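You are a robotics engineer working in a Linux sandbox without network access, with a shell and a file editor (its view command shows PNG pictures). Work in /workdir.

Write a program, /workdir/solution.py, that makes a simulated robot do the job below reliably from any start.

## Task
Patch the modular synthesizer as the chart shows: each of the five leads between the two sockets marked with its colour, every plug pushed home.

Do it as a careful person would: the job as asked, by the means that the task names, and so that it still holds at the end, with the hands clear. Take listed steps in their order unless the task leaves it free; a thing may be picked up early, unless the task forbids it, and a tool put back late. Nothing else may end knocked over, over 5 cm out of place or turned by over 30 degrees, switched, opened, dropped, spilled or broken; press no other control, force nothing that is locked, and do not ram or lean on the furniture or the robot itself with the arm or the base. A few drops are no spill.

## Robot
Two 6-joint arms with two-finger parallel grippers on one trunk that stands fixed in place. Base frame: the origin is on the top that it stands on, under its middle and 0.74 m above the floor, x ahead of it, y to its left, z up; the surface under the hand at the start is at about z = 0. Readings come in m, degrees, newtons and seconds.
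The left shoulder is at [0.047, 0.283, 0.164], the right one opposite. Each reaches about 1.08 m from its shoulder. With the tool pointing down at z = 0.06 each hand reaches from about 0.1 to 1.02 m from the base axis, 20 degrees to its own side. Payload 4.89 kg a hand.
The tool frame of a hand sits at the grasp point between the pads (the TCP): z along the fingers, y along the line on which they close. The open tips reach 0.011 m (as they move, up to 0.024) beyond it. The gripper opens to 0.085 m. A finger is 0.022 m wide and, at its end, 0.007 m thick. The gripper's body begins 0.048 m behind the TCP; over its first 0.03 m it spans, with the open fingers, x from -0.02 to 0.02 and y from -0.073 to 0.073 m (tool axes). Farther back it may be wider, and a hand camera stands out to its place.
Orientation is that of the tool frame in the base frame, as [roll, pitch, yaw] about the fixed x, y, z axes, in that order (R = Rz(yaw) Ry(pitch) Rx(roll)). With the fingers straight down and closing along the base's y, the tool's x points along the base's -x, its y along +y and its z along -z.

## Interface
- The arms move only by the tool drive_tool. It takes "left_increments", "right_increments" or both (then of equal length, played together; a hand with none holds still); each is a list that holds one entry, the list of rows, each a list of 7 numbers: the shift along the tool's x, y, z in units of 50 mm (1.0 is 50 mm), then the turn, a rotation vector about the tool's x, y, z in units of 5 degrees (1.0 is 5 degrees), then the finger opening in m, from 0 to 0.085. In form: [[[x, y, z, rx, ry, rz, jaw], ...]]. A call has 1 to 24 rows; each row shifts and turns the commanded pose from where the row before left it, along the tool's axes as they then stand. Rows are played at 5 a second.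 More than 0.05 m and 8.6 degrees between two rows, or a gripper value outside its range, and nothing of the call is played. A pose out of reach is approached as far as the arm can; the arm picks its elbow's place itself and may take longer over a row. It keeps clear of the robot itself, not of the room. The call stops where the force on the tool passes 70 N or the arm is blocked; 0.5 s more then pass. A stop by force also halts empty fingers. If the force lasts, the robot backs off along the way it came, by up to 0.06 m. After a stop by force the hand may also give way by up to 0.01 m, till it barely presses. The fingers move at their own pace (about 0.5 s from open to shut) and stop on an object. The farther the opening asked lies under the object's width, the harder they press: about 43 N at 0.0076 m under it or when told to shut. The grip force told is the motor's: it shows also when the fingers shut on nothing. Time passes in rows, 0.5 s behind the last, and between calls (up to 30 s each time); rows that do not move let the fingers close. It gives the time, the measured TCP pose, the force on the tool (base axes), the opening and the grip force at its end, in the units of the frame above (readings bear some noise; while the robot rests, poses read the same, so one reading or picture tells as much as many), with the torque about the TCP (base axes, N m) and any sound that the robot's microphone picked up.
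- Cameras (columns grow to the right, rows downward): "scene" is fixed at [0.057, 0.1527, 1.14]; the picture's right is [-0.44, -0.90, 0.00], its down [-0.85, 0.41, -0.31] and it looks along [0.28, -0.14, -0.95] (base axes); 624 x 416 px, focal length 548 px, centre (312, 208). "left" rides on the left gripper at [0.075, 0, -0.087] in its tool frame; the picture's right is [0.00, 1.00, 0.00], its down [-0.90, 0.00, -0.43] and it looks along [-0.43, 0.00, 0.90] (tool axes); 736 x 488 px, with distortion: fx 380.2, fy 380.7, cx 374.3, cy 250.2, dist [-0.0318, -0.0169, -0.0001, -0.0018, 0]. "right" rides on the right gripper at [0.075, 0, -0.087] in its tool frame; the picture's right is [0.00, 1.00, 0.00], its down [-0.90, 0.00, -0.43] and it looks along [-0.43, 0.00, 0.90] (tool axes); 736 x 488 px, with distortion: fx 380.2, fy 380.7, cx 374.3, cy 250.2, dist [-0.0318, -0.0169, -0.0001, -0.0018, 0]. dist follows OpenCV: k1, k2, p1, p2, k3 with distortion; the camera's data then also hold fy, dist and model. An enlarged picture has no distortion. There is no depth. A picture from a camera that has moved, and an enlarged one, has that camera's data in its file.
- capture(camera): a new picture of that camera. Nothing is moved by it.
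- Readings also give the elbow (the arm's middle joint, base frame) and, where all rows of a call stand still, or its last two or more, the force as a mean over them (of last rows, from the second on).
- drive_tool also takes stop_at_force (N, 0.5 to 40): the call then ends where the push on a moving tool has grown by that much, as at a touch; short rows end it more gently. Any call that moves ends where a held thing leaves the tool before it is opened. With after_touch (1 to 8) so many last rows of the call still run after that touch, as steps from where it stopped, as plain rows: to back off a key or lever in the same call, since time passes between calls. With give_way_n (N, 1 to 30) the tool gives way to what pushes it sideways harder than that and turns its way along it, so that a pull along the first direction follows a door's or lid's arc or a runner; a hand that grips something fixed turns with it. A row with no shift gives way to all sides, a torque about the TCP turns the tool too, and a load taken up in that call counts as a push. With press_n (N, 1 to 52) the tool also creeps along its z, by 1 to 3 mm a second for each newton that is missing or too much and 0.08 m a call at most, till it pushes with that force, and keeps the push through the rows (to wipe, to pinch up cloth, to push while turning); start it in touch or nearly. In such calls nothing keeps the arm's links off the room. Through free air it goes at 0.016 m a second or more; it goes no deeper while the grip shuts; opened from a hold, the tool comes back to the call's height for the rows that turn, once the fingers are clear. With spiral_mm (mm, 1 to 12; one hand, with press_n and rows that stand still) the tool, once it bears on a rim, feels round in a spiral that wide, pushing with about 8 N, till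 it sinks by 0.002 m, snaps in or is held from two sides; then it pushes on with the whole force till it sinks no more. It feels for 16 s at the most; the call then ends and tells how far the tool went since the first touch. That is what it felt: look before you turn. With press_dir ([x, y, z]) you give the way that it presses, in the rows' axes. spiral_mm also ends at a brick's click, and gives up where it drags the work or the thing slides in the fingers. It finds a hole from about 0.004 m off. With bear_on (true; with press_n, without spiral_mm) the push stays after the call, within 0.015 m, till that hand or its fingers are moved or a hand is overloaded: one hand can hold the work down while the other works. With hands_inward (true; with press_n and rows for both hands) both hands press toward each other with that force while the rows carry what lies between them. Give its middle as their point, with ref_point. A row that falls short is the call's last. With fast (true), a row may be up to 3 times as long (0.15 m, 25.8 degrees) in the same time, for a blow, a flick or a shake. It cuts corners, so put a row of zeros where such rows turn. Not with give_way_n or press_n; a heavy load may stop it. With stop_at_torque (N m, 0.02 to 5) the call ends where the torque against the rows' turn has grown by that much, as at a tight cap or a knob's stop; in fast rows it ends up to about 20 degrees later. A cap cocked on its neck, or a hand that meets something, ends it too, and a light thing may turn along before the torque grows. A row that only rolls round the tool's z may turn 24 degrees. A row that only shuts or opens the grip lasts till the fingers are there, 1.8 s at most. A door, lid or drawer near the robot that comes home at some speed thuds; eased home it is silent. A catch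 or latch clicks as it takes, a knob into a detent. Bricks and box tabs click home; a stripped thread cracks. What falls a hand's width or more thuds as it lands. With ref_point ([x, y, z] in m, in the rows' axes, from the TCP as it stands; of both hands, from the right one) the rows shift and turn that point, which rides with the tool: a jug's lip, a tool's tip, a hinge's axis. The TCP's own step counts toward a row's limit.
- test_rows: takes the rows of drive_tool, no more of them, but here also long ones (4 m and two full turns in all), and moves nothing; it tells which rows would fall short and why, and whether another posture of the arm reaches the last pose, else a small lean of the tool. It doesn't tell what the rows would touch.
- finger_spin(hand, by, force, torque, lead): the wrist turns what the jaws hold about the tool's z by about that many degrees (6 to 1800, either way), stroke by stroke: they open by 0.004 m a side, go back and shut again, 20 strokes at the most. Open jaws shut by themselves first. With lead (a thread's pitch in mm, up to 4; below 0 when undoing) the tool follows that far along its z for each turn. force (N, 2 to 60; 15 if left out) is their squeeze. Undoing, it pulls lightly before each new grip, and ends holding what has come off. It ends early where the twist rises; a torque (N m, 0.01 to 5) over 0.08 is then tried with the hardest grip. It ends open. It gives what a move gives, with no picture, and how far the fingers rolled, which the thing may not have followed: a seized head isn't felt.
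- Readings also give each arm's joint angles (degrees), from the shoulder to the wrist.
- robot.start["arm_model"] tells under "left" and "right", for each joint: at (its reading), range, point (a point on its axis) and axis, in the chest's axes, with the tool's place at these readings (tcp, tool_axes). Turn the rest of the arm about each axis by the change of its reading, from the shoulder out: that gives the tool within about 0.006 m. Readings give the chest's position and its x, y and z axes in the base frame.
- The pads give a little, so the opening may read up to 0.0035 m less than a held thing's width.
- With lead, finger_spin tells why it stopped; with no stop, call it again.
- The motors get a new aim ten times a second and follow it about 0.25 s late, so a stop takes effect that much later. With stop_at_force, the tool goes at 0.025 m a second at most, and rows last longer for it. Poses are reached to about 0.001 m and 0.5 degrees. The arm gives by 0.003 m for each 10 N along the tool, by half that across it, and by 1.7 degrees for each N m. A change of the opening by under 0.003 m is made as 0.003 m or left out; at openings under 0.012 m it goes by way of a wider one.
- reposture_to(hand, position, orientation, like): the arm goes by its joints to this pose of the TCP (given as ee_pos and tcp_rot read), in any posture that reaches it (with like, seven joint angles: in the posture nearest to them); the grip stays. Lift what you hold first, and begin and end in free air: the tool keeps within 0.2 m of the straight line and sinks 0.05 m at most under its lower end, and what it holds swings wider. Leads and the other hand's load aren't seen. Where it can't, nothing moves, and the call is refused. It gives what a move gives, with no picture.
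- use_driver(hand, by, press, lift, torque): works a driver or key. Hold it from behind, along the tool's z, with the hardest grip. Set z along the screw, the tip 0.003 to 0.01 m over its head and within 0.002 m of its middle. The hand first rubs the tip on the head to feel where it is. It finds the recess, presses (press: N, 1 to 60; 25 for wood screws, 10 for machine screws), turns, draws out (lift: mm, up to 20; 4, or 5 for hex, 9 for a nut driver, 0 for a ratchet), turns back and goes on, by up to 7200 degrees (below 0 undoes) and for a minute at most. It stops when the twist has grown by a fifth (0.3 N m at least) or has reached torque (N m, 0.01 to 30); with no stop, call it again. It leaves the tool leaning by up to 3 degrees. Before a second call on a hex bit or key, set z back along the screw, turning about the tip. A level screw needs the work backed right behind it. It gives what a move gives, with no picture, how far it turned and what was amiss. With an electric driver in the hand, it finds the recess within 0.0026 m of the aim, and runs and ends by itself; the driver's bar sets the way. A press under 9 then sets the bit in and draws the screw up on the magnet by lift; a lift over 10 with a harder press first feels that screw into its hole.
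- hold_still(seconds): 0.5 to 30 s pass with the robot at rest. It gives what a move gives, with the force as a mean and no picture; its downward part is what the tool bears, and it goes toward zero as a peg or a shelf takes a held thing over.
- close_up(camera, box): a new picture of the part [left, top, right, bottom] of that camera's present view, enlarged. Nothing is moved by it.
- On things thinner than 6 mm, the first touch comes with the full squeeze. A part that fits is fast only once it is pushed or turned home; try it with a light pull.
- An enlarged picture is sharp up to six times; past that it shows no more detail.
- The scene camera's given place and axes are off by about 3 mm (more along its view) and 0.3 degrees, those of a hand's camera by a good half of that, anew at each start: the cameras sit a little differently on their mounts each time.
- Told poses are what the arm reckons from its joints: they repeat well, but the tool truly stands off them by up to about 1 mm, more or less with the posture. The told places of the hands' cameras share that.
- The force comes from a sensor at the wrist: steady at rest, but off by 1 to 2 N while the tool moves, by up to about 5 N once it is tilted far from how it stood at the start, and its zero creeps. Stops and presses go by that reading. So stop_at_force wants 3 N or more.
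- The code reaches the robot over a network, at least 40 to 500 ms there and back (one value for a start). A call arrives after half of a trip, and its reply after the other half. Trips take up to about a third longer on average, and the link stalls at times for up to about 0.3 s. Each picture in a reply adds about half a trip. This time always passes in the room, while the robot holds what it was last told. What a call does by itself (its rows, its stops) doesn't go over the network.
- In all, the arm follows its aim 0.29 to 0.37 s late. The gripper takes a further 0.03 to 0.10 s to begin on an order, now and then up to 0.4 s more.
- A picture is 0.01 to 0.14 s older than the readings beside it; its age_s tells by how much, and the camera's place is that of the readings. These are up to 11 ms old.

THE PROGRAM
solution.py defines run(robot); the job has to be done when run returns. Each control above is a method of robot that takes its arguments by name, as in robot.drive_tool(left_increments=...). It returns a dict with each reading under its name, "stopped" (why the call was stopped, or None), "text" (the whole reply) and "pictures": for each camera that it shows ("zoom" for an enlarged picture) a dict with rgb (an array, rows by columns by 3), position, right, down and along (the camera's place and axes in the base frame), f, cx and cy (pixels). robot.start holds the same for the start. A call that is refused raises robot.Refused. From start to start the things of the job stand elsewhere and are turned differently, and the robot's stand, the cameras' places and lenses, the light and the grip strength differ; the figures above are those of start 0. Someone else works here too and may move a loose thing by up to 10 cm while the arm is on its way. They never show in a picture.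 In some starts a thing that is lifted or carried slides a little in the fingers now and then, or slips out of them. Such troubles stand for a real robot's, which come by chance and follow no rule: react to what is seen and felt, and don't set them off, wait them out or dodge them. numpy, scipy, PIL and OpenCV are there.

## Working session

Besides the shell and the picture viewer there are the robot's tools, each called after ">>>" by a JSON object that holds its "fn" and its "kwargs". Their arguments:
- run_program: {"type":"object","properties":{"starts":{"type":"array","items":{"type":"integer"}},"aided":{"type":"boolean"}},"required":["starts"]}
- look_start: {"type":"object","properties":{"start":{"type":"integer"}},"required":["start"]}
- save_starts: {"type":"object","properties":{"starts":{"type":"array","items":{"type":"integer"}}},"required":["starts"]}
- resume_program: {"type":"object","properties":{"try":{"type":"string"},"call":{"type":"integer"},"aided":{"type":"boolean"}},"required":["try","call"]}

Start 0 reads:
time_s: 0.0
left_ee_pos: [0.5047, 0.2451, 0.3032]
left_tcp_rot: [-180.0, -0.1, -179.8]
left_ft_force: [0.0, 0.0, 0.0]
left_moment: [0.0, 0.0, 0.0]
left_width: 0.085
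left_finger_force: 0.1
left_joint angles: [5.2, -4.1, 0.0, 100.4, 96.2, 90.0, 5.3]
left_elbow: [0.029, 0.4159, 0.588]
right_ee_pos: [0.554, -0.0897, 0.3194]
right_tcp_rot: [180.0, 0.0, 180.0]
right_ft_force: [0.0, 0.0, 0.0]
right_moment: [0.0, 0.0, 0.0]
right_width: 0.085
right_finger_force: 0.1
right_joint angles: [20.7, 11.9, 0.0, 80.8, 92.7, 90.0, 20.7]
right_elbow: [0.1391, -0.3829, 0.5798]
chest position: [-0.0001, -0.0, 0.1641]
chest axes: [[1.0, 0.0, 0.0], [0.0, 1.0, 0.0], [0.0, 0.0, 1.0]]
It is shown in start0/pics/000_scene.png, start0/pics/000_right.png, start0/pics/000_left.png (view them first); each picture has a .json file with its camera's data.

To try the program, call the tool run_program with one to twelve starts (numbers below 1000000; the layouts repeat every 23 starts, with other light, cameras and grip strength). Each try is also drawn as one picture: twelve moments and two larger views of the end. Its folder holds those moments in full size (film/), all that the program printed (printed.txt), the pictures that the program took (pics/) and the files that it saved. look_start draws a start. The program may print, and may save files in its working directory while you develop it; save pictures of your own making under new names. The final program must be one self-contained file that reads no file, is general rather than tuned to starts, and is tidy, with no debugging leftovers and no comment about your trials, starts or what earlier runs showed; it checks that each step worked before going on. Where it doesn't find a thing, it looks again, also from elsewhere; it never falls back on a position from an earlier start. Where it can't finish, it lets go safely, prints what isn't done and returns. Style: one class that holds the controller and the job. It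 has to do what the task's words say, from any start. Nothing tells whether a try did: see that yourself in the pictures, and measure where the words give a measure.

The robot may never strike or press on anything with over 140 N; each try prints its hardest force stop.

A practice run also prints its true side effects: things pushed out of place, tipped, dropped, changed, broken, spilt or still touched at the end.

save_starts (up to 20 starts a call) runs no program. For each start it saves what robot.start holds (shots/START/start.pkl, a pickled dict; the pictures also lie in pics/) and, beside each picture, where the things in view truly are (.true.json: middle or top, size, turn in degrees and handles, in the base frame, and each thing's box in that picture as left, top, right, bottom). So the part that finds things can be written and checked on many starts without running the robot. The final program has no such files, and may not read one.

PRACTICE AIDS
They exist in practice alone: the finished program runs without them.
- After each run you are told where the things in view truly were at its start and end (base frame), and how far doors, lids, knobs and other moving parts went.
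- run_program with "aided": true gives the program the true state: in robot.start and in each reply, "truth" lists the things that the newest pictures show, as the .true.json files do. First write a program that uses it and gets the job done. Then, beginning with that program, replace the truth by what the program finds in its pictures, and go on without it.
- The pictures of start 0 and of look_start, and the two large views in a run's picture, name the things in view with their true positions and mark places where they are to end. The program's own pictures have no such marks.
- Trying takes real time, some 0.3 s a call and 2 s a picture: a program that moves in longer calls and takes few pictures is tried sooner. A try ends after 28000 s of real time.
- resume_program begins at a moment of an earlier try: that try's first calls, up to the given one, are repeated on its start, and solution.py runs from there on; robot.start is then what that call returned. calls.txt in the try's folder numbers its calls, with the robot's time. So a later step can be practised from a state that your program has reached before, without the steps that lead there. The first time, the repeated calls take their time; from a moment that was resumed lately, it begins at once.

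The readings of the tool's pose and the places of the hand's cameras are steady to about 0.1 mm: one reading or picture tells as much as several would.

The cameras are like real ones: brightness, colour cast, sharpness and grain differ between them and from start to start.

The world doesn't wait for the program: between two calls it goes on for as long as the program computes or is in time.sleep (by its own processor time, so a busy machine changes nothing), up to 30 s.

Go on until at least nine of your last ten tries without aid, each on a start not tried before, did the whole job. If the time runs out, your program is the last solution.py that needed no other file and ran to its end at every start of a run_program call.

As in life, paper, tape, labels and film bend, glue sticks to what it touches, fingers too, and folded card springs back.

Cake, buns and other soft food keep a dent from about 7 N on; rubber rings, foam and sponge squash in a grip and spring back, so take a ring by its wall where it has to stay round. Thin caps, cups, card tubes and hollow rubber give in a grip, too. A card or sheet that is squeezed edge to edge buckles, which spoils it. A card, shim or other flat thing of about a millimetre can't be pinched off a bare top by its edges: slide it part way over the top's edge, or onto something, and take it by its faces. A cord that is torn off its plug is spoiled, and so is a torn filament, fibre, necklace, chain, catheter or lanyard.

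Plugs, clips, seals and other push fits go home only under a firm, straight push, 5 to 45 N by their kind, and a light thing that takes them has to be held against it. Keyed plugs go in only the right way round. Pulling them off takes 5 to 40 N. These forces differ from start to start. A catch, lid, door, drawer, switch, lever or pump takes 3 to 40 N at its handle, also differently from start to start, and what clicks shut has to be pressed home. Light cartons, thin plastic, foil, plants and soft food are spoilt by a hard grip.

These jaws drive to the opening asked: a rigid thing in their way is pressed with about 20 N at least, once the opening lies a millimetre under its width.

```bash
cd /workdir; ls -laR . | head -50; cat start0/pics/*.json; nproc; free -g; python3 -V
```

```text
.:
total 16
drwxr-xr-x  4 agent agent 4096 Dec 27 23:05 .
drwxr-xr-x 22 root  root  4096 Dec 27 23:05 ..
drwxr-xr-x  2 agent agent 4096 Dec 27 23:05 pics
drwxr-xr-x  3 agent agent 4096 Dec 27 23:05 start0

./pics:
total 8
drwxr-xr-x 2 agent agent 4096 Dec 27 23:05 .
drwxr-xr-x 4 agent agent 4096 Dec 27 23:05 ..

./start0:
total 12
drwxr-xr-x 3 agent agent 4096 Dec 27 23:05 .
drwxr-xr-x 4 agent agent 4096 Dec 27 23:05 ..
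drwxr-xr-x 2 agent agent 4096 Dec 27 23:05 pics

./start0/pics:
total 1508
drwxr-xr-x 2 agent agent   4096 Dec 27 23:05 .
drwxr-xr-x 3 agent agent   4096 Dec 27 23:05 ..
-rw-r--r-- 1 agent agent    276 Jan  1  1970 000_left.json
-rw-r--r-- 1 agent agent 549218 Jan  1  1970 000_left.png
-rw-r--r-- 1 agent agent    279 Jan  1  1970 000_right.json
-rw-r--r-- 1 agent agent 581240 Jan  1  1970 000_right.png
-rw-r--r-- 1 agent agent    194 Jan  1  1970 000_scene.json
-rw-r--r-- 1 agent agent 385386 Jan  1  1970 000_scene.png
{"position": [0.4309, 0.2442, 0.3899], "right": [-0.0027, 1.0, -0.0019], "down": [0.9033, 0.0033, 0.429], "along": [0.429, -0.0004, -0.9033], "f": 380.2, "cx": 374.3, "cy": 250.2, "fy": 380.7, "dist": [-0.0318, -0.0169, -0.0001, -0.0018, 0], "model": "radial", "age_s": 0.095}{"position": [0.4786, -0.0896, 0.4071], "right": [-0.0002, 1.0, -0.0013], "down": [0.9027, 0.0006, 0.4303], "along": [0.4303, -0.0011, -0.9027], "f": 380.2, "cx": 374.3, "cy": 250.2, "fy": 380.7, "dist": [-0.0318, -0.0169, -0.0001, -0.0018, 0], "model": "radial", "age_s": 0.086}{"position": [0.057, 0.1527, 1.14], "right": [-0.436, -0.8999, 0.0], "down": [-0.8544, 0.414, -0.3139], "along": [0.2825, -0.1369, -0.9495], "f": 547.5, "cx": 312.0, "cy": 208.0, "age_s": 0.109}2
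               total        used        free      shared  buff/cache   available
Mem:               3           0           3           0           0           3
Swap:              0           0           0
Python 3.13.15
```

View /workdir/start0/pics/000_scene.png

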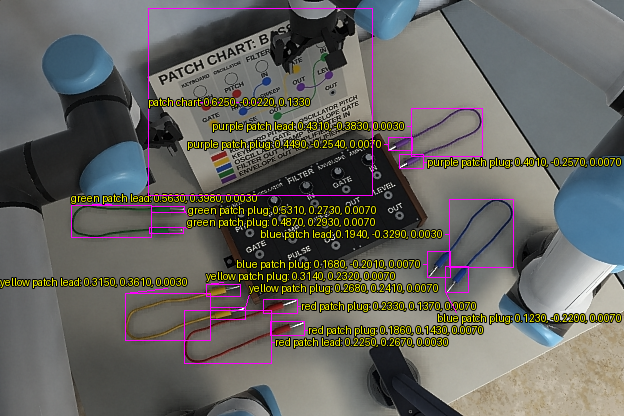

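View /workdir/start0/pics/000_right.png

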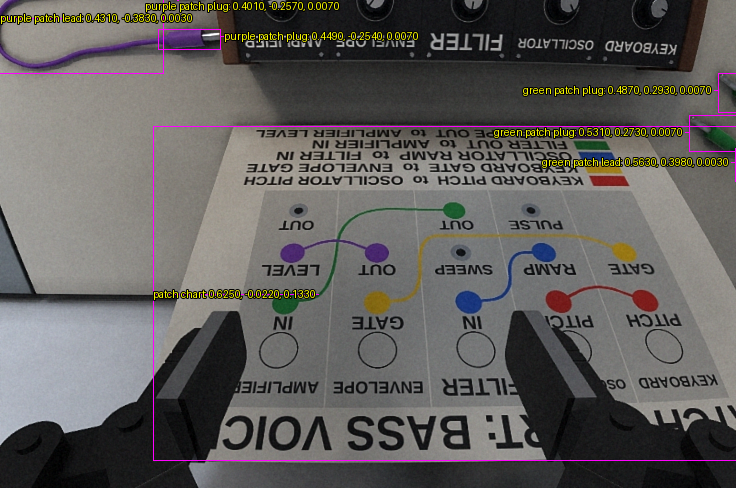

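View /workdir/start0/pics/000_left.png

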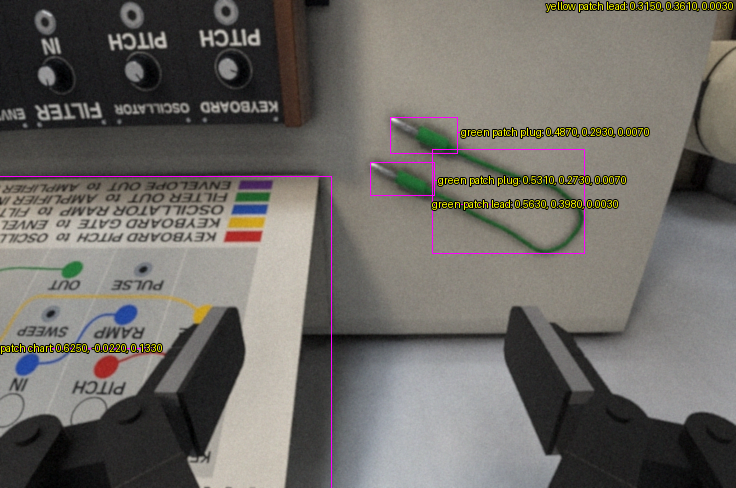

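>>> {"fn": "save_starts", "kwargs": {"starts": [0,1,2,3,4,5,6,7,8,9,10,11]}}

```text
shots/0: start.pkl, pics/000_scene.true.json, pics/000_right.true.json, pics/000_left.true.json
shots/1: start.pkl, pics/000_scene.true.json, pics/000_right.true.json, pics/000_left.true.json
shots/2: start.pkl, pics/000_scene.true.json, pics/000_right.true.json, pics/000_left.true.json
shots/3: start.pkl, pics/000_scene.true.json, pics/000_right.true.json, pics/000_left.true.json
shots/4: start.pkl, pics/000_scene.true.json, pics/000_right.true.json, pics/000_left.true.json
shots/5: start.pkl, pics/000_scene.true.json, pics/000_right.true.json, pics/000_left.true.json
shots/6: start.pkl, pics/000_scene.true.json, pics/000_right.true.json, pics/000_left.true.json
shots/7: start.pkl, pics/000_scene.true.json, pics/000_right.true.json, pics/000_left.true.json
shots/8: start.pkl, pics/000_scene.true.json, pics/000_right.true.json, pics/000_left.true.json
shots/9: start.pkl, pics/000_scene.true.json, pics/000_right.true.json, pics/000_left.true.json
shots/10: start.pkl, pics/000_scene.true.json, pics/000_right.true.json, pics/000_left.true.json
shots/11: start.pkl, pics/000_scene.true.json, pics/000_right.true.json, pics/000_left.true.json
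```

>>> {"fn": "look_start", "kwargs": {"start": 1}}

```text
time_s: 0.0
left_ee_pos: [0.6249, 0.2995, 0.2687]
left_tcp_rot: [180.0, 0.0, -180.0]
left_ft_force: [0.0, 0.0, 0.0]
left_moment: [0.0, 0.0, 0.0]
left_width: 0.0853
left_finger_force: 0.0
left_joint angles: [-1.4, 10.3, 0.0, 90.2, 100.5, 90.0, -1.4]
left_elbow: [0.1358, 0.4149, 0.5819]
right_ee_pos: [0.6309, -0.2245, 0.2756]
right_tcp_rot: [-180.0, 0.1, 179.9]
right_ft_force: [0.0, 0.0, 0.0]
right_moment: [0.0, 0.0, 0.0]
right_width: 0.0853
right_finger_force: 0.1
right_joint angles: [6.1, 13.7, 0.0, 85.0, 98.8, 90.0, 6.1]
right_elbow: [0.1589, -0.4021, 0.577]
chest position: [-0.0002, 0.0, 0.164]
chest axes: [[1.0, -0.0004, 0.0], [0.0004, 1.0, 0.0], [0.0, 0.0, 1.0]]
pictures: runs/002_start1/pics/000_scene.png, runs/002_start1/pics/000_right.png, runs/002_start1/pics/000_left.png
```

```bash
cd /workdir; ls shots/0/pics; cat shots/0/pics/000_scene.true.json; echo; python3 -c "
import pickle,numpy as np
d=pickle.load(open('shots/0/start.pkl','rb'))
for k,v in d.items():
    if k=='pictures':
        for c,p in v.items(): print(c,{a:(b if a!='rgb' else b.shape) for a,b in p.items()})
    else: print(k,repr(v))
"
python3 -c "
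from PIL import Image
W=Image.new('RGB',(624*3,416*4))
for i in range(12):
    W.paste(Image.open(f'/workdir/shots/{i}/pics/000_scene.png'),((i%3)*624,(i//3)*416))
W.save('/workdir/pics/scenes.png')
"; pip list 2>/dev/null
```

```text
000_left.json
000_left.png
000_left.true.json
000_right.json
000_right.png
000_right.true.json
000_scene.json
000_scene.png
000_scene.true.json
{"time_s": 0.0, "things": [{"name": "red patch lead", "centre": [0.225, 0.267, 0.003], "corners": [[0.237, 0.171, 0.007], [0.257, 0.332, 0.002], [0.211, 0.344, 0.002], [0.19, 0.177, 0.007]], "top_z": 0.007, "box": [184, 310, 271, 363]}, {"name": "red patch plug", "centre": [0.186, 0.143, 0.007], "size": [0.014, 0.014, 0.072], "yaw": 26.0, "tilt": 90, "foot_top_z": [0.0, 0.014], "box": [270, 321, 304, 335]}, {"name": "red patch plug", "centre": [0.233, 0.137, 0.007], "size": [0.014, 0.014, 0.072], "yaw": 161.0, "tilt": 90, "foot_top_z": [0.0, 0.014], "box": [263, 299, 297, 313]}, {"name": "yellow patch lead", "centre": [0.315, 0.361, 0.003], "corners": [[0.321, 0.265, 0.007], [0.352, 0.423, 0.002], [0.303, 0.434, 0.002], [0.274, 0.274, 0.007]], "top_z": 0.007, "box": [125, 293, 210, 340]}, {"name": "yellow patch plug", "centre": [0.268, 0.241, 0.007], "size": [0.014, 0.014, 0.072], "yaw": 8.0, "tilt": 90, "foot_top_z": [0.0, 0.014], "box": [210, 307, 245, 319]}, {"name": "yellow patch plug", "centre": [0.314, 0.232, 0.007], "size": [0.014, 0.014, 0.072], "yaw": 162.0, "tilt": 90, "foot_top_z": [0.0, 0.014], "box": [206, 284, 240, 296]}, {"name": "blue patch lead", "centre": [0.194, -0.329, 0.003], "corners": [[0.2, -0.407, 0.002], [0.238, -0.391, 0.002], [0.18, -0.233, 0.007], [0.136, -0.251, 0.007]], "top_z": 0.007, "box": [449, 199, 513, 267]}, {"name": "blue patch plug", "centre": [0.123, -0.22,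 0.007], "size": [0.014, 0.014, 0.072], "yaw": 12.0, "tilt": 90, "foot_top_z": [0.0, 0.014], "box": [445, 266, 468, 292]}, {"name": "blue patch plug", "centre": [0.168, -0.201, 0.007], "size": [0.014, 0.014, 0.072], "yaw": -140.0, "tilt": 90, "foot_top_z": [0.0, 0.014], "box": [427, 251, 450, 277]}, {"name": "green patch lead", "centre": [0.563, 0.398, 0.003], "corners": [[0.545, 0.304, 0.007], [0.615, 0.451, 0.002], [0.573, 0.473, 0.002], [0.502, 0.324, 0.007]], "top_z": 0.007, "box": [71, 205, 151, 237]}, {"name": "green patch plug", "centre": [0.487, 0.293, 0.007], "size": [0.014, 0.014, 0.072], "yaw": 104.0, "tilt": 90, "foot_top_z": [0.0, 0.014], "box": [149, 227, 183, 233]}, {"name": "green patch plug", "centre": [0.531, 0.273, 0.007], "size": [0.014, 0.014, 0.072], "yaw": 121.0, "tilt": 90, "foot_top_z": [0.0, 0.014], "box": [151, 206, 184, 212]}, {"name": "purple patch lead", "centre": [0.431, -0.383, 0.003], "corners": [[0.414, -0.455, 0.002], [0.454, -0.46, 0.002], [0.45, -0.288, 0.007], [0.402, -0.291, 0.007]], "top_z": 0.007, "box": [411, 108, 482, 156]}, {"name": "purple patch plug", "centre": [0.401, -0.257, 0.007], "size": [0.014, 0.014, 0.072], "yaw": -20.0, "tilt": 90, "foot_top_z": [0.0, 0.014], "box": [399, 154, 423, 168]}, {"name": "purple patch plug", "centre": [0.449, -0.254, 0.007], "size": [0.014, 0.014, 0.072], "yaw": -14.0, "tilt": 90, "foot_top_z": [0.0, 0.014], "box": [388, 137, 412, 150]}, {"name": "patch chart", "centre": [0.625, -0.022, 0.133], "size": [0.42, 0.193, 0.265], "yaw": -90.0, "tilt": 0, "foot_top_z": [0.0, 0.265], "box": [148, 8, 372, 195]}]}
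stopped None
text 'time_s: 0.0\nleft_ee_pos: [0.5047, 0.2451, 0.3032]\nleft_tcp_rot: [-180.0, -0.1, -179.8]\nleft_ft_force: [0.0, 0.0, 0.0]\nleft_moment: [0.0, 0.0, 0.0]\nleft_width: 0.085\nleft_finger_force: 0.1\nleft_joint angles: [5.2, -4.1, 0.0, 100.4, 96.2, 90.0, 5.3]\nleft_elbow: [0.029, 0.4159, 0.588]\nright_ee_pos: [0.554, -0.0897, 0.3194]\nright_tcp_rot: [180.0, 0.0, 180.0]\nright_ft_force: [0.0, 0.0, 0.0]\nright_moment: [0.0, 0.0, 0.0]\nright_width: 0.085\nright_finger_force: 0.1\nright_joint angles: [20.7, 11.9, 0.0, 80.8, 92.7, 90.0, 20.7]\nright_elbow: [0.1391, -0.3829, 0.5798]\nchest position: [-0.0001, -0.0, 0.1641]\nchest axes: [[1.0, 0.0, 0.0], [0.0, 1.0, 0.0], [0.0, 0.0, 1.0]]'
time_s 0.0
left_ee_pos [0.5047, 0.2451, 0.3032]
left_tcp_rot [-180.0, -0.1, -179.8]
left_ft_force [0.0, 0.0, 0.0]
left_moment [0.0, 0.0, 0.0]
left_width 0.085
left_finger_force 0.1
left_joint angles [5.2, -4.1, 0.0, 100.4, 96.2, 90.0, 5.3]
left_elbow [0.029, 0.4159, 0.588]
right_ee_pos [0.554, -0.0897, 0.3194]
right_tcp_rot [180.0, 0.0, 180.0]
right_ft_force [0.0, 0.0, 0.0]
right_moment [0.0, 0.0, 0.0]
right_width 0.085
right_finger_force 0.1
right_joint angles [20.7, 11.9, 0.0, 80.8, 92.7, 90.0, 20.7]
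right_elbow [0.1391, -0.3829, 0.5798]
chest position [-0.0001, -0.0, 0.1641]
chest axes [[1.0, 0.0, 0.0], [0.0, 1.0, 0.0], [0.0, 0.0, 1.0]]
scene {'position': array([0.057 , 0.1527, 1.14  ]), 'right': array([-0.436 , -0.8999,  0.    ]), 'down': array([-0.8544,  0.414 , -0.3139]), 'along': array([ 0.2825, -0.1369, -0.9495]), 'f': 547.5, 'cx': 312.0, 'cy': 208.0, 'age_s': 0.109, 'rgb': (416, 624, 3)}
right {'position': array([ 0.4786, -0.0896,  0.4071]), 'right': array([-2.0e-04,  1.0e+00, -1.3e-03]), 'down': array([9.027e-01, 6.000e-04, 4.303e-01]), 'along': array([ 0.4303, -0.0011, -0.9027]), 'f': 380.2, 'cx': 374.3, 'cy': 250.2, 'fy': 380.7, 'dist': array([-0.0318, -0.0169, -0.0001, -0.0018,  0.    ]), 'model': 'radial', 'age_s': 0.086, 'rgb': (488, 736, 3)}
left {'position': array([0.4309, 0.2442, 0.3899]), 'right': array([-0.0027,  1.    , -0.0019]), 'down': array([0.9033, 0.0033, 0.429 ]), 'along': array([ 4.290e-01, -4.000e-04, -9.033e-01]), 'f': 380.2, 'cx': 374.3, 'cy': 250.2, 'fy': 380.7, 'dist': array([-0.0318, -0.0169, -0.0001, -0.0018,  0.    ]), 'model': 'radial', 'age_s': 0.095, 'rgb': (488, 736, 3)}
arm_model {'left': {'at': [5.16, -4.14, 0.0, 100.38, 96.19, 89.96, 5.32], 'range': [[-170.0, 170.0], [-95.0, 112.0], [0.0, 0.0], [2.0, 164.0], [-66.0, 273.0], [-170.0, 170.0], [-175.0, 175.0]], 'point': [[0.06, 0.42, 0.0], [0.0476, 0.2826, 0.0], [0.0476, 0.2826, 0.0], [0.0288, 0.4158, 0.4239], [0.4169, 0.3807, 0.3813], [0.4055, 0.2542, 0.3813], [0.505, 0.2452, 0.2812]], 'axis': [[0.0, 0.0, -1.0], [0.09, 0.9959, 0.0], [0.0, 0.0, 0.0], [0.09, 0.9959, 0.0], [-0.09, -0.9959, 0.0], [0.9959, -0.09, -0.0008], [0.0009, 0.0006, 1.0]], 'slides': [False, False, False, False, False, False, False], 'tcp': [0.5048, 0.2451, 0.1392], 'tool_axes': [[-1.0, -0.0027, 0.0009], [-0.0027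, 1.0, -0.0006], [-0.0009, -0.0006, -1.0]]}, 'right': {'at': [20.75, 11.85, 0.0, 80.84, 92.72, 90.01, 20.74], 'range': [[-170.0, 170.0], [-95.0, 112.0], [0.0, 0.0], [2.0, 164.0], [-66.0, 273.0], [-170.0, 170.0], [-175.0, 175.0]], 'point': [[0.06, -0.42, 0.0], [0.0111, -0.2909, 0.0], [0.0111, -0.2909, 0.0], [0.1391, -0.3825, 0.416], [0.5053, -0.2438, 0.3975], [0.4603, -0.1251, 0.3975], [0.5539, -0.0896, 0.2976]], 'axis': [[0.0, 0.0, 1.0], [-0.3542, 0.9352, 0.0], [0.0, 0.0, 0.0], [-0.3542, 0.9352, 0.0], [0.3542, -0.9352, 0.0], [-0.9352, -0.3542, -0.0004], [0.0004, 0.0, -1.0]], 'slides': [False, False, False, False, False, False, False], 'tcp': [0.554, -0.0896, 0.1555], 'tool_axes': [[-1.0, -0.0001, -0.0004], [-0.0001, 1.0, 0.0], [0.0004, 0.0, -1.0]]}}
```

View /workdir/pics/scenes.png

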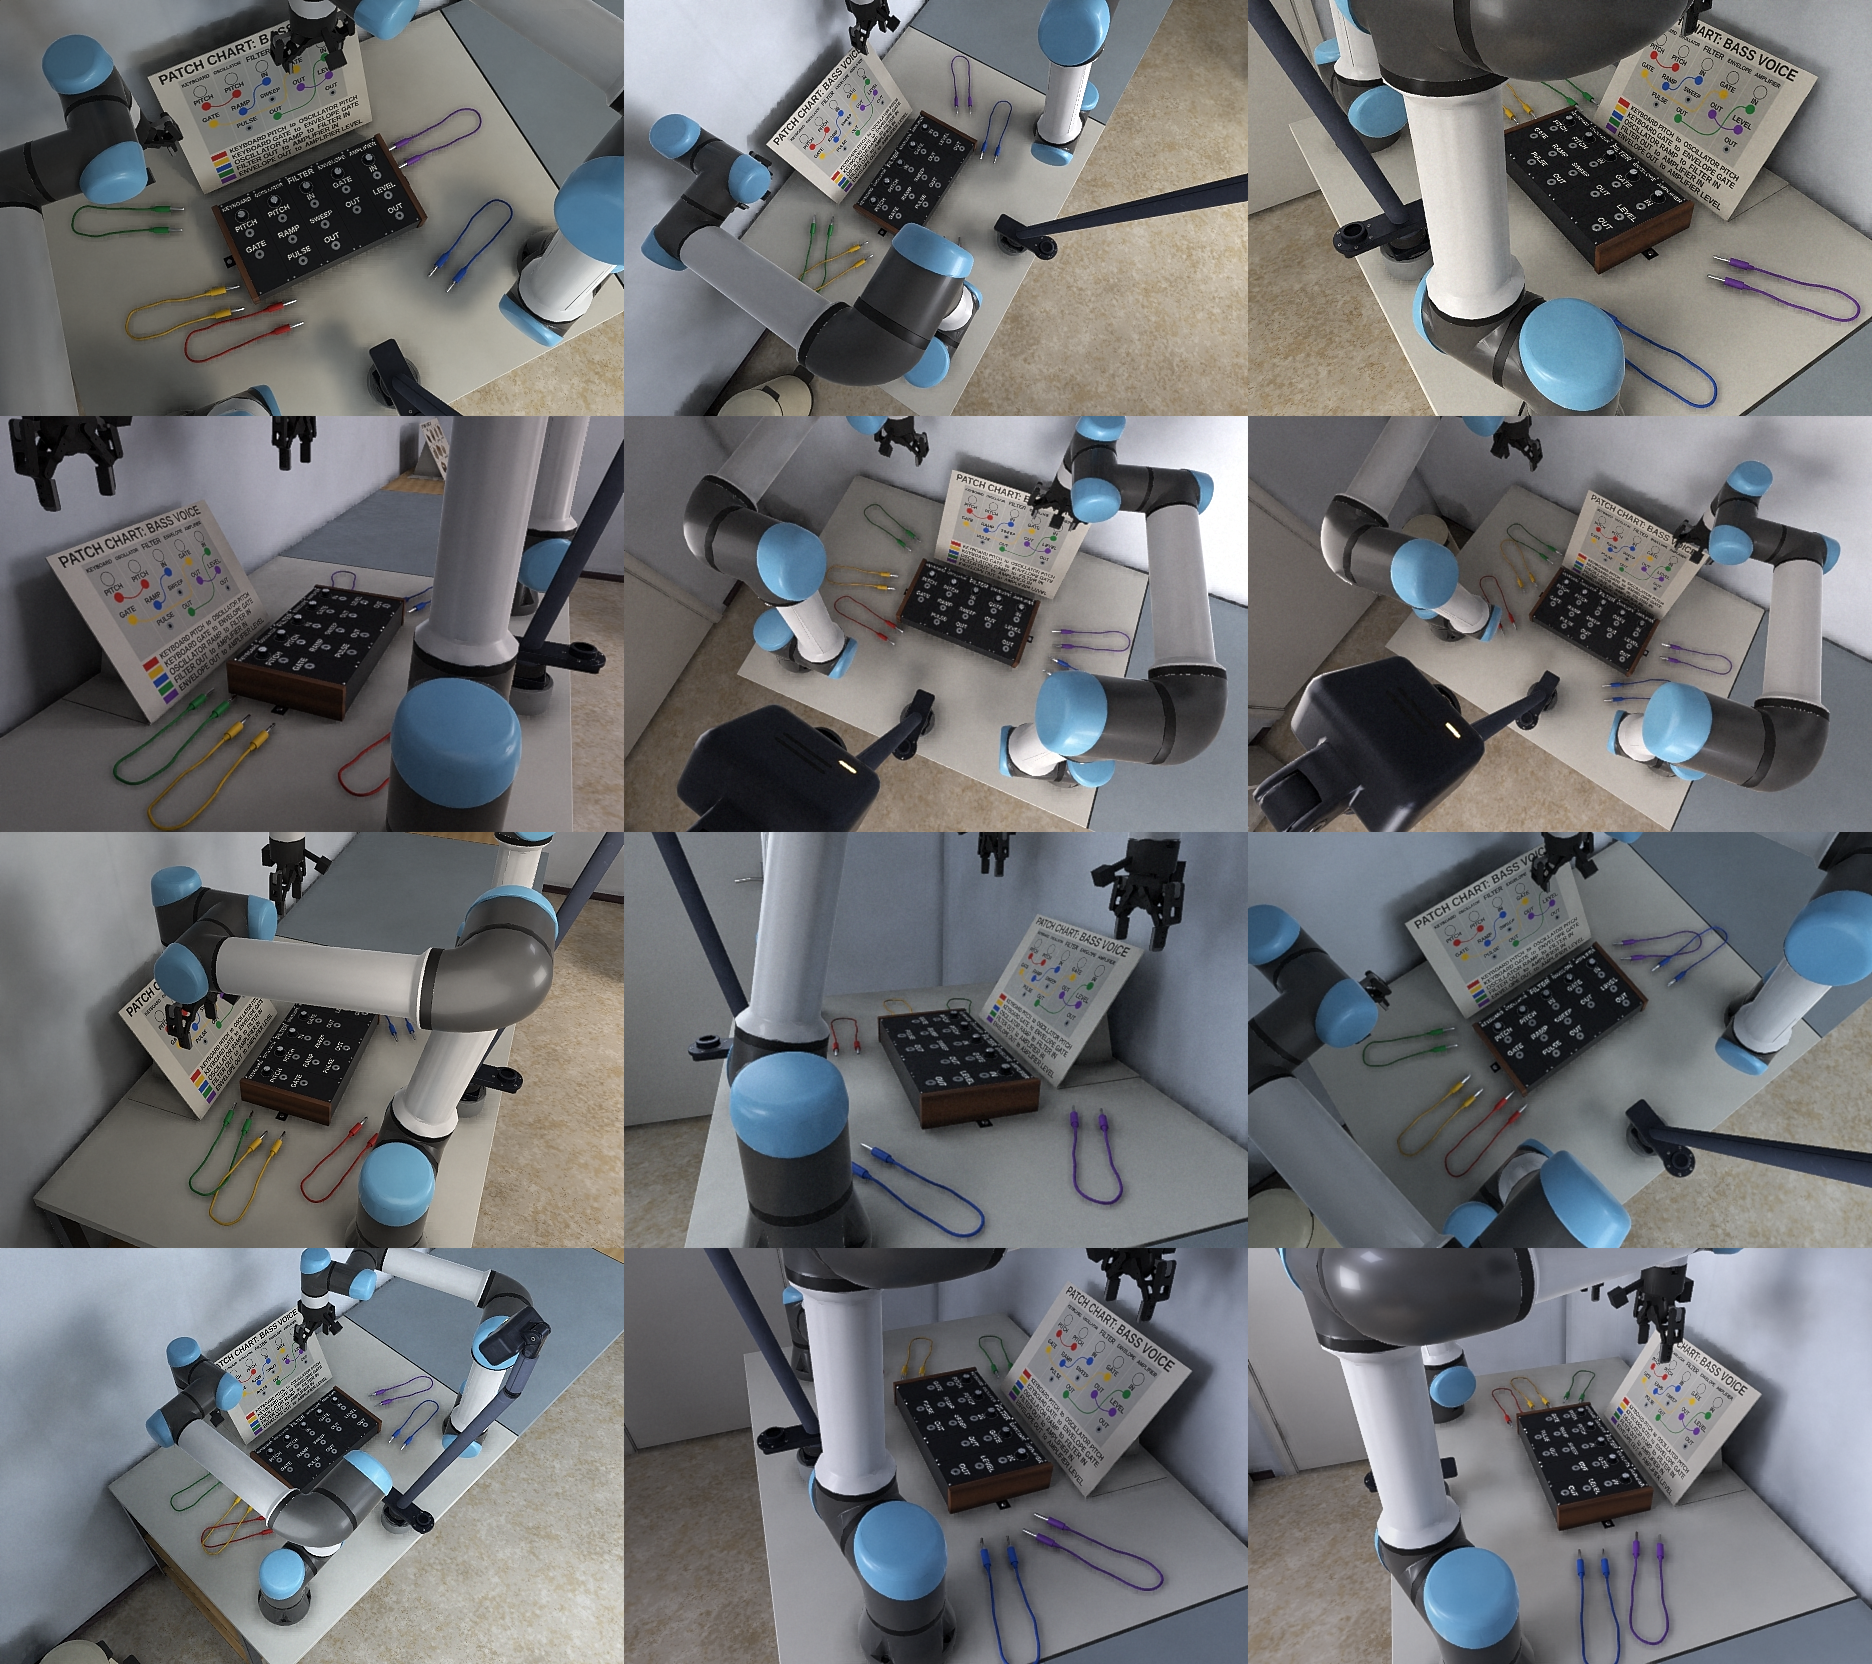

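```bash
cd /workdir; python3 -c "
import json,glob,pickle,numpy as np
for i in range(12):
    d=pickle.load(open(f'shots/{i}/start.pkl','rb'))
    print('START',i,d['left_ee_pos'],d['right_ee_pos'],d['left_tcp_rot'],d['right_tcp_rot'],d['chest position'],d['arm_model']['left']['point'][0],d['arm_model']['right']['point'][0], d['pictures']['left']['rgb'].shape, d['pictures']['left']['f'], d['pictures']['scene']['position'])
    seen={}
    for c in ['scene','left','right']:
        for t in json.load(open(f'shots/{i}/pics/000_{c}.true.json'))['things']:
            seen[(t['name'],tuple(t['centre']))]=t
    for k,t in sorted(seen.items()):
        if 'plug' in k[0]: continue
        if 'corners' in t:
            c=np.array(t['corners']);print('  ',k[0],c.tolist())
        else: print('  ',{a:b for a,b in t.items() if a!='box'})
"
python3 -c "
from PIL import Image
W=Image.new('RGB',(490*4,325*6))
for i in range(12):
  for j,c in enumerate(['left','right']):
    n=i*2+j
    W.paste(Image.open(f'/workdir/shots/{i}/pics/000_{c}.png').resize((490,325)),((n%4)*490,(n//4)*325))
W.save('/workdir/pics/hands.png')
"
```

```text
START 0 [0.5047, 0.2451, 0.3032] [0.554, -0.0897, 0.3194] [-180.0, -0.1, -179.8] [180.0, 0.0, 180.0] [-0.0001, -0.0, 0.1641] [0.06, 0.42, 0.0] [0.06, -0.42, 0.0] (488, 736, 3) 380.2 [0.057  0.1527 1.14  ]
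   blue patch lead [[0.2, -0.407, 0.002], [0.238, -0.391, 0.002], [0.18, -0.233, 0.007], [0.136, -0.251, 0.007]]
   green patch lead [[0.545, 0.304, 0.007], [0.615, 0.451, 0.002], [0.573, 0.473, 0.002], [0.502, 0.324, 0.007]]
   {'name': 'patch chart', 'centre': [0.625, -0.022, 0.133], 'size': [0.42, 0.193, 0.265], 'yaw': -90.0, 'tilt': 0, 'foot_top_z': [0.0, 0.265]}
   purple patch lead [[0.414, -0.455, 0.002], [0.454, -0.46, 0.002], [0.45, -0.288, 0.007], [0.402, -0.291, 0.007]]
   red patch lead [[0.237, 0.171, 0.007], [0.257, 0.332, 0.002], [0.211, 0.344, 0.002], [0.19, 0.177, 0.007]]
   yellow patch lead [[0.321, 0.265, 0.007], [0.352, 0.423, 0.002], [0.303, 0.434, 0.002], [0.274, 0.274, 0.007]]
START 1 [0.6249, 0.2995, 0.2687] [0.6309, -0.2245, 0.2756] [180.0, 0.0, -180.0] [-180.0, 0.1, 179.9] [-0.0002, 0.0, 0.164] [0.06, 0.42, 0.0] [0.06, -0.42, 0.0] (488, 736, 3) 380.2 [0.095  0.31   1.0882]
   blue patch lead [[0.237, -0.428, 0.002], [0.277, -0.418, 0.002], [0.241, -0.253, 0.007], [0.195, -0.265, 0.007]]
   green patch lead [[0.497, 0.298, 0.007], [0.546, 0.322, 0.007], [0.47, 0.466, 0.005], [0.427, 0.448, 0.002]]
   {'name': 'patch chart', 'centre': [0.624, -0.019, 0.133], 'size': [0.42, 0.193, 0.265], 'yaw': -92.0, 'tilt': 0, 'foot_top_z': [0.0, 0.265]}
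   purple patch lead [[0.47, -0.515, 0.002], [0.507, -0.499, 0.002], [0.418, -0.352, 0.007], [0.378, -0.378, 0.007]]
   yellow patch lead [[0.421, 0.303, 0.008], [0.502, 0.443, 0.002], [0.461, 0.473, 0.008], [0.379, 0.333, 0.007]]
START 2 [0.586, 0.295, 0.2908] [0.4671, -0.0854, 0.3698] [180.0, 0.2, -180.0] [-179.9, 0.0, -179.9] [0.0001, 0.0001, 0.164] [0.06, 0.42, 0.0] [0.06, -0.42, 0.0] (488, 736, 3) 380.2 [-0.1396 -0.7005  0.7463]
   blue patch lead [[0.238, -0.493, 0.002], [0.276, -0.478, 0.002], [0.223, -0.319, 0.007], [0.178, -0.336, 0.007]]
   green patch lead [[0.575, 0.288, 0.007], [0.58, 0.451, 0.002], [0.533, 0.455, 0.002], [0.527, 0.289, 0.007]]
   {'name': 'patch chart', 'centre': [0.628, -0.029, 0.133], 'size': [0.42, 0.193, 0.265], 'yaw': -87.0, 'tilt': 0, 'foot_top_z': [0.0, 0.265]}
   purple patch lead [[0.545, -0.515, 0.002], [0.582, -0.499, 0.002], [0.491, -0.354, 0.007], [0.451, -0.38, 0.007]]
   yellow patch lead [[0.422, 0.324, 0.007], [0.435, 0.484, 0.002], [0.385, 0.49, 0.002], [0.374, 0.328, 0.007]]
START 3 [0.559, 0.3449, 0.3763] [0.465, -0.0957, 0.3604] [180.0, 0.0, 180.0] [179.9, 0.1, -180.0] [-0.0, 0.0, 0.164] [0.06, 0.42, 0.0] [0.06, -0.42, 0.0] (488, 736, 3) 380.2 [0.024  0.8365 0.5171]
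   blue patch lead [[0.209, -0.498, 0.002], [0.279, -0.345, 0.007], [0.235, -0.327, 0.007], [0.171, -0.482, 0.002]]
   green patch lead [[0.503, 0.26, 0.007], [0.515, 0.422, 0.002], [0.468, 0.428, 0.002], [0.455, 0.263, 0.007]]
   {'name': 'patch chart', 'centre': [0.634, 0.104, 0.133], 'size': [0.42, 0.193, 0.265], 'yaw': -90.0, 'tilt': 0, 'foot_top_z': [0.0, 0.265]}
   purple patch lead [[0.475, -0.471, 0.002], [0.51, -0.463, 0.002], [0.465, -0.298, 0.007], [0.419, -0.312, 0.007]]
   red patch lead [[0.162, 0.152, 0.007], [0.215, 0.308, 0.002], [0.174, 0.326, 0.002], [0.117, 0.168, 0.007]]
   yellow patch lead [[0.406, 0.304, 0.007], [0.42, 0.464, 0.002], [0.37, 0.47, 0.002], [0.358, 0.308, 0.007]]
START 4 [0.6081, 0.2922, 0.3209] [0.5424, -0.1438, 0.3552] [-180.0, -0.1, -180.0] [-180.0, 0.0, 179.9] [-0.0001, 0.0, 0.1641] [0.06, 0.42, 0.0] [0.06, -0.42, 0.0] (488, 736, 3) 380.2 [-0.0648 -0.0849  1.1222]
   green patch lead [[0.578, 0.295, 0.007], [0.638, 0.442, 0.002], [0.593, 0.466, 0.002], [0.533, 0.312, 0.007]]
   {'name': 'patch chart', 'centre': [0.615, -0.044, 0.133], 'size': [0.42, 0.193, 0.265], 'yaw': -89.0, 'tilt': 0, 'foot_top_z': [0.0, 0.265]}
   purple patch lead [[0.456, -0.52, 0.002], [0.491, -0.511, 0.002], [0.438, -0.347, 0.007], [0.393, -0.363, 0.007]]
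   red patch lead [[0.245, 0.22, 0.007], [0.273, 0.379, 0.002], [0.227, 0.393, 0.002], [0.198, 0.228, 0.007]]
   yellow patch lead [[0.344, 0.302, 0.007], [0.39, 0.313, 0.007], [0.353, 0.47, 0.002], [0.304, 0.46, 0.002]]
START 5 [0.5165, 0.3794, 0.3633] [0.5317, -0.1799, 0.3148] [-180.0, 0.0, 179.9] [179.9, 0.1, 179.8] [-0.0, 0.0, 0.164] [0.06, 0.42, 0.0] [0.06, -0.42, 0.0] (488, 736, 3) 380.2 [-0.059  -0.0997  1.108 ]
   blue patch lead [[0.234, -0.372, 0.002], [0.267, -0.349, 0.002], [0.176, -0.208, 0.007], [0.137, -0.235, 0.007]]
   green patch lead [[0.499, 0.289, 0.007], [0.522, 0.45, 0.002], [0.477, 0.462, 0.002], [0.455, 0.298, 0.007]]
   {'name': 'patch chart', 'centre': [0.543, -0.015, 0.133], 'size': [0.42, 0.193, 0.265], 'yaw': -93.0, 'tilt': 0, 'foot_top_z': [0.0, 0.265]}
   purple patch lead [[0.4, -0.501, 0.002], [0.436, -0.494, 0.002], [0.391, -0.328, 0.007], [0.345, -0.341, 0.007]]
   red patch lead [[0.192, 0.262, 0.007], [0.282, 0.395, 0.002], [0.246, 0.428, 0.002], [0.152, 0.289, 0.007]]
   yellow patch lead [[0.366, 0.286, 0.007], [0.453, 0.421, 0.002], [0.416, 0.449, 0.002], [0.325, 0.309, 0.007]]
START 6 [0.4767, 0.2957, 0.3003] [0.4647, -0.0976, 0.3695] [179.8, 0.1, 179.9] [-180.0, 0.0, 180.0] [-0.0001, -0.0, 0.1641] [0.06, 0.42, 0.0] [0.06, -0.42, 0.0] (488, 736, 3) 380.2 [-0.0177  0.9762  0.9601]
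   blue patch lead [[0.27, -0.377, 0.002], [0.305, -0.357, 0.002], [0.227, -0.208, 0.007], [0.185, -0.232, 0.007]]
   green patch lead [[0.42, 0.278, 0.007], [0.47, 0.269, 0.007], [0.46, 0.432, 0.004], [0.41, 0.437, 0.009]]
   {'name': 'patch chart', 'centre': [0.624, 0.066, 0.133], 'size': [0.42, 0.193, 0.265], 'yaw': -90.0, 'tilt': 0, 'foot_top_z': [0.0, 0.265]}
   purple patch lead [[0.36, -0.512, 0.002], [0.37, -0.341, 0.007], [0.322, -0.34, 0.007], [0.321, -0.504, 0.002]]
   red patch lead [[0.205, 0.198, 0.007], [0.25, 0.356, 0.002], [0.209, 0.372, 0.002], [0.16, 0.212, 0.007]]
   yellow patch lead [[0.34, 0.307, 0.007], [0.388, 0.318, 0.009], [0.389, 0.476, 0.002], [0.342, 0.475, 0.002]]
START 7 [0.5885, 0.3284, 0.3671] [0.6264, -0.213, 0.3018] [-180.0, 0.0, -180.0] [180.0, 0.0, 179.9] [0.0001, 0.0001, 0.1639] [0.06, 0.42, 0.0] [0.06, -0.42, 0.0] (488, 736, 3) 380.2 [ 0.0735 -0.8995  0.4713]
   blue patch lead [[0.245, -0.458, 0.002], [0.279, -0.436, 0.002], [0.191, -0.292, 0.007], [0.151, -0.319, 0.007]]
   green patch lead [[0.512, 0.254, 0.007], [0.566, 0.403, 0.002], [0.52, 0.426, 0.002], [0.466, 0.269, 0.007]]
   {'name': 'patch chart', 'centre': [0.64, 0.059, 0.133], 'size': [0.42, 0.193, 0.265], 'yaw': -90.0, 'tilt': 0, 'foot_top_z': [0.0, 0.265]}
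   purple patch lead [[0.459, -0.458, 0.002], [0.545, -0.309, 0.007], [0.503, -0.286, 0.007], [0.429, -0.438, 0.002]]
   red patch lead [[0.205, 0.176, 0.007], [0.216, 0.341, 0.002], [0.172, 0.348, 0.002], [0.157, 0.18, 0.007]]
   yellow patch lead [[0.33, 0.296, 0.007], [0.378, 0.296, 0.007], [0.377, 0.458, 0.002], [0.327, 0.459, 0.002]]
START 8 [0.48, 0.3542, 0.3517] [0.54, -0.1514, 0.2999] [180.0, -0.1, 180.0] [179.9, 0.0, 179.9] [-0.0001, -0.0002, 0.1639] [0.06, 0.42, 0.0] [0.06, -0.42, 0.0] (488, 736, 3) 380.2 [0.0226 0.2447 1.1048]
   blue patch lead [[0.284, -0.542, 0.003], [0.325, -0.539, 0.006], [0.332, -0.369, 0.007], [0.274, -0.375, 0.007]]
   green patch lead [[0.544, 0.284, 0.007], [0.614, 0.426, 0.002], [0.57, 0.454, 0.002], [0.5, 0.304, 0.007]]
   {'name': 'patch chart', 'centre': [0.613, -0.028, 0.133], 'size': [0.42, 0.193, 0.265], 'yaw': -91.0, 'tilt': 0, 'foot_top_z': [0.0, 0.265]}
   purple patch lead [[0.347, -0.482, 0.002], [0.428, -0.329, 0.007], [0.375, -0.316, 0.007], [0.309, -0.46, 0.002]]
   red patch lead [[0.228, 0.252, 0.007], [0.275, 0.261, 0.007], [0.243, 0.423, 0.002], [0.199, 0.418, 0.002]]
   yellow patch lead [[0.329, 0.32, 0.007], [0.377, 0.325, 0.007], [0.357, 0.485, 0.002], [0.307, 0.481, 0.002]]
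START 9 [0.4611, 0.3199, 0.3602] [0.464, -0.1024, 0.375] [-179.9, -0.1, -179.9] [180.0, 0.2, -180.0] [0.0, -0.0002, 0.164] [0.06, 0.42, 0.0] [0.06, -0.42, 0.0] (488, 736, 3) 380.2 [-0.38    0.7414  1.5899]
   blue patch lead [[0.186, -0.437, 0.002], [0.227, -0.433, 0.002], [0.214, -0.265, 0.007], [0.167, -0.27, 0.007]]
   green patch lead [[0.532, 0.292, 0.007], [0.551, 0.45, 0.002], [0.501, 0.461, 0.002], [0.484, 0.296, 0.007]]
   {'name': 'patch chart', 'centre': [0.634, -0.059, 0.133], 'size': [0.42, 0.193, 0.265], 'yaw': -90.0, 'tilt': 0, 'foot_top_z': [0.0, 0.265]}
   purple patch lead [[0.294, -0.517, 0.002], [0.362, -0.359, 0.007], [0.317, -0.341, 0.007], [0.26, -0.496, 0.002]]
   red patch lead [[0.304, 0.308, 0.007], [0.385, 0.452, 0.007], [0.349, 0.477, 0.002], [0.261, 0.334, 0.007]]
   yellow patch lead [[0.342, 0.314, 0.008], [0.393, 0.324, 0.007], [0.355, 0.48, 0.007], [0.306, 0.472, 0.008]]
START 10 [0.5696, 0.4085, 0.3221] [0.533, -0.1743, 0.3595] [-180.0, 0.0, 180.0] [-180.0, 0.0, 180.0] [0.0, -0.0, 0.1639] [0.06, 0.42, 0.0] [0.06, -0.42, 0.0] (488, 736, 3) 380.2 [-0.0292 -0.8255  0.7224]
   blue patch lead [[0.223, -0.534, 0.002], [0.269, -0.371, 0.007], [0.222, -0.36, 0.007], [0.184, -0.524, 0.002]]
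   green patch lead [[0.556, 0.252, 0.007], [0.593, 0.407, 0.002], [0.544, 0.424, 0.002], [0.509, 0.262, 0.007]]
   {'name': 'patch chart', 'centre': [0.574, -0.056, 0.133], 'size': [0.42, 0.193, 0.265], 'yaw': -91.0, 'tilt': 0, 'foot_top_z': [0.0, 0.265]}
   purple patch lead [[0.463, -0.484, 0.002], [0.498, -0.466, 0.002], [0.399, -0.325, 0.007], [0.361, -0.354, 0.007]]
   yellow patch lead [[0.326, 0.314, 0.007], [0.397, 0.459, 0.002], [0.353, 0.482, 0.002], [0.283, 0.335, 0.007]]
START 11 [0.5239, 0.4013, 0.3147] [0.4658, -0.093, 0.3607] [180.0, 0.0, -180.0] [-179.9, 0.2, -179.9] [-0.0001, 0.0001, 0.1639] [0.06, 0.42, 0.0] [0.06, -0.42, 0.0] (488, 736, 3) 380.2 [ 0.0645 -0.7923  0.6916]
   blue patch lead [[0.255, -0.469, 0.002], [0.307, -0.309, 0.007], [0.261, -0.296, 0.007], [0.216, -0.458, 0.002]]
   green patch lead [[0.506, 0.375, 0.007], [0.592, 0.513, 0.002], [0.553, 0.541, 0.002], [0.465, 0.4, 0.007]]
   {'name': 'patch chart', 'centre': [0.622, 0.041, 0.133], 'size': [0.42, 0.193, 0.265], 'yaw': -90.0, 'tilt': 0, 'foot_top_z': [0.0, 0.265]}
   purple patch lead [[0.342, -0.455, 0.002], [0.423, -0.304, 0.007], [0.38, -0.282, 0.007], [0.31, -0.431, 0.002]]
   red patch lead [[0.244, 0.322, 0.007], [0.292, 0.324, 0.007], [0.286, 0.486, 0.002], [0.238, 0.49, 0.002]]
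   yellow patch lead [[0.328, 0.382, 0.007], [0.376, 0.388, 0.007], [0.358, 0.548, 0.002], [0.308, 0.544, 0.002]]
```

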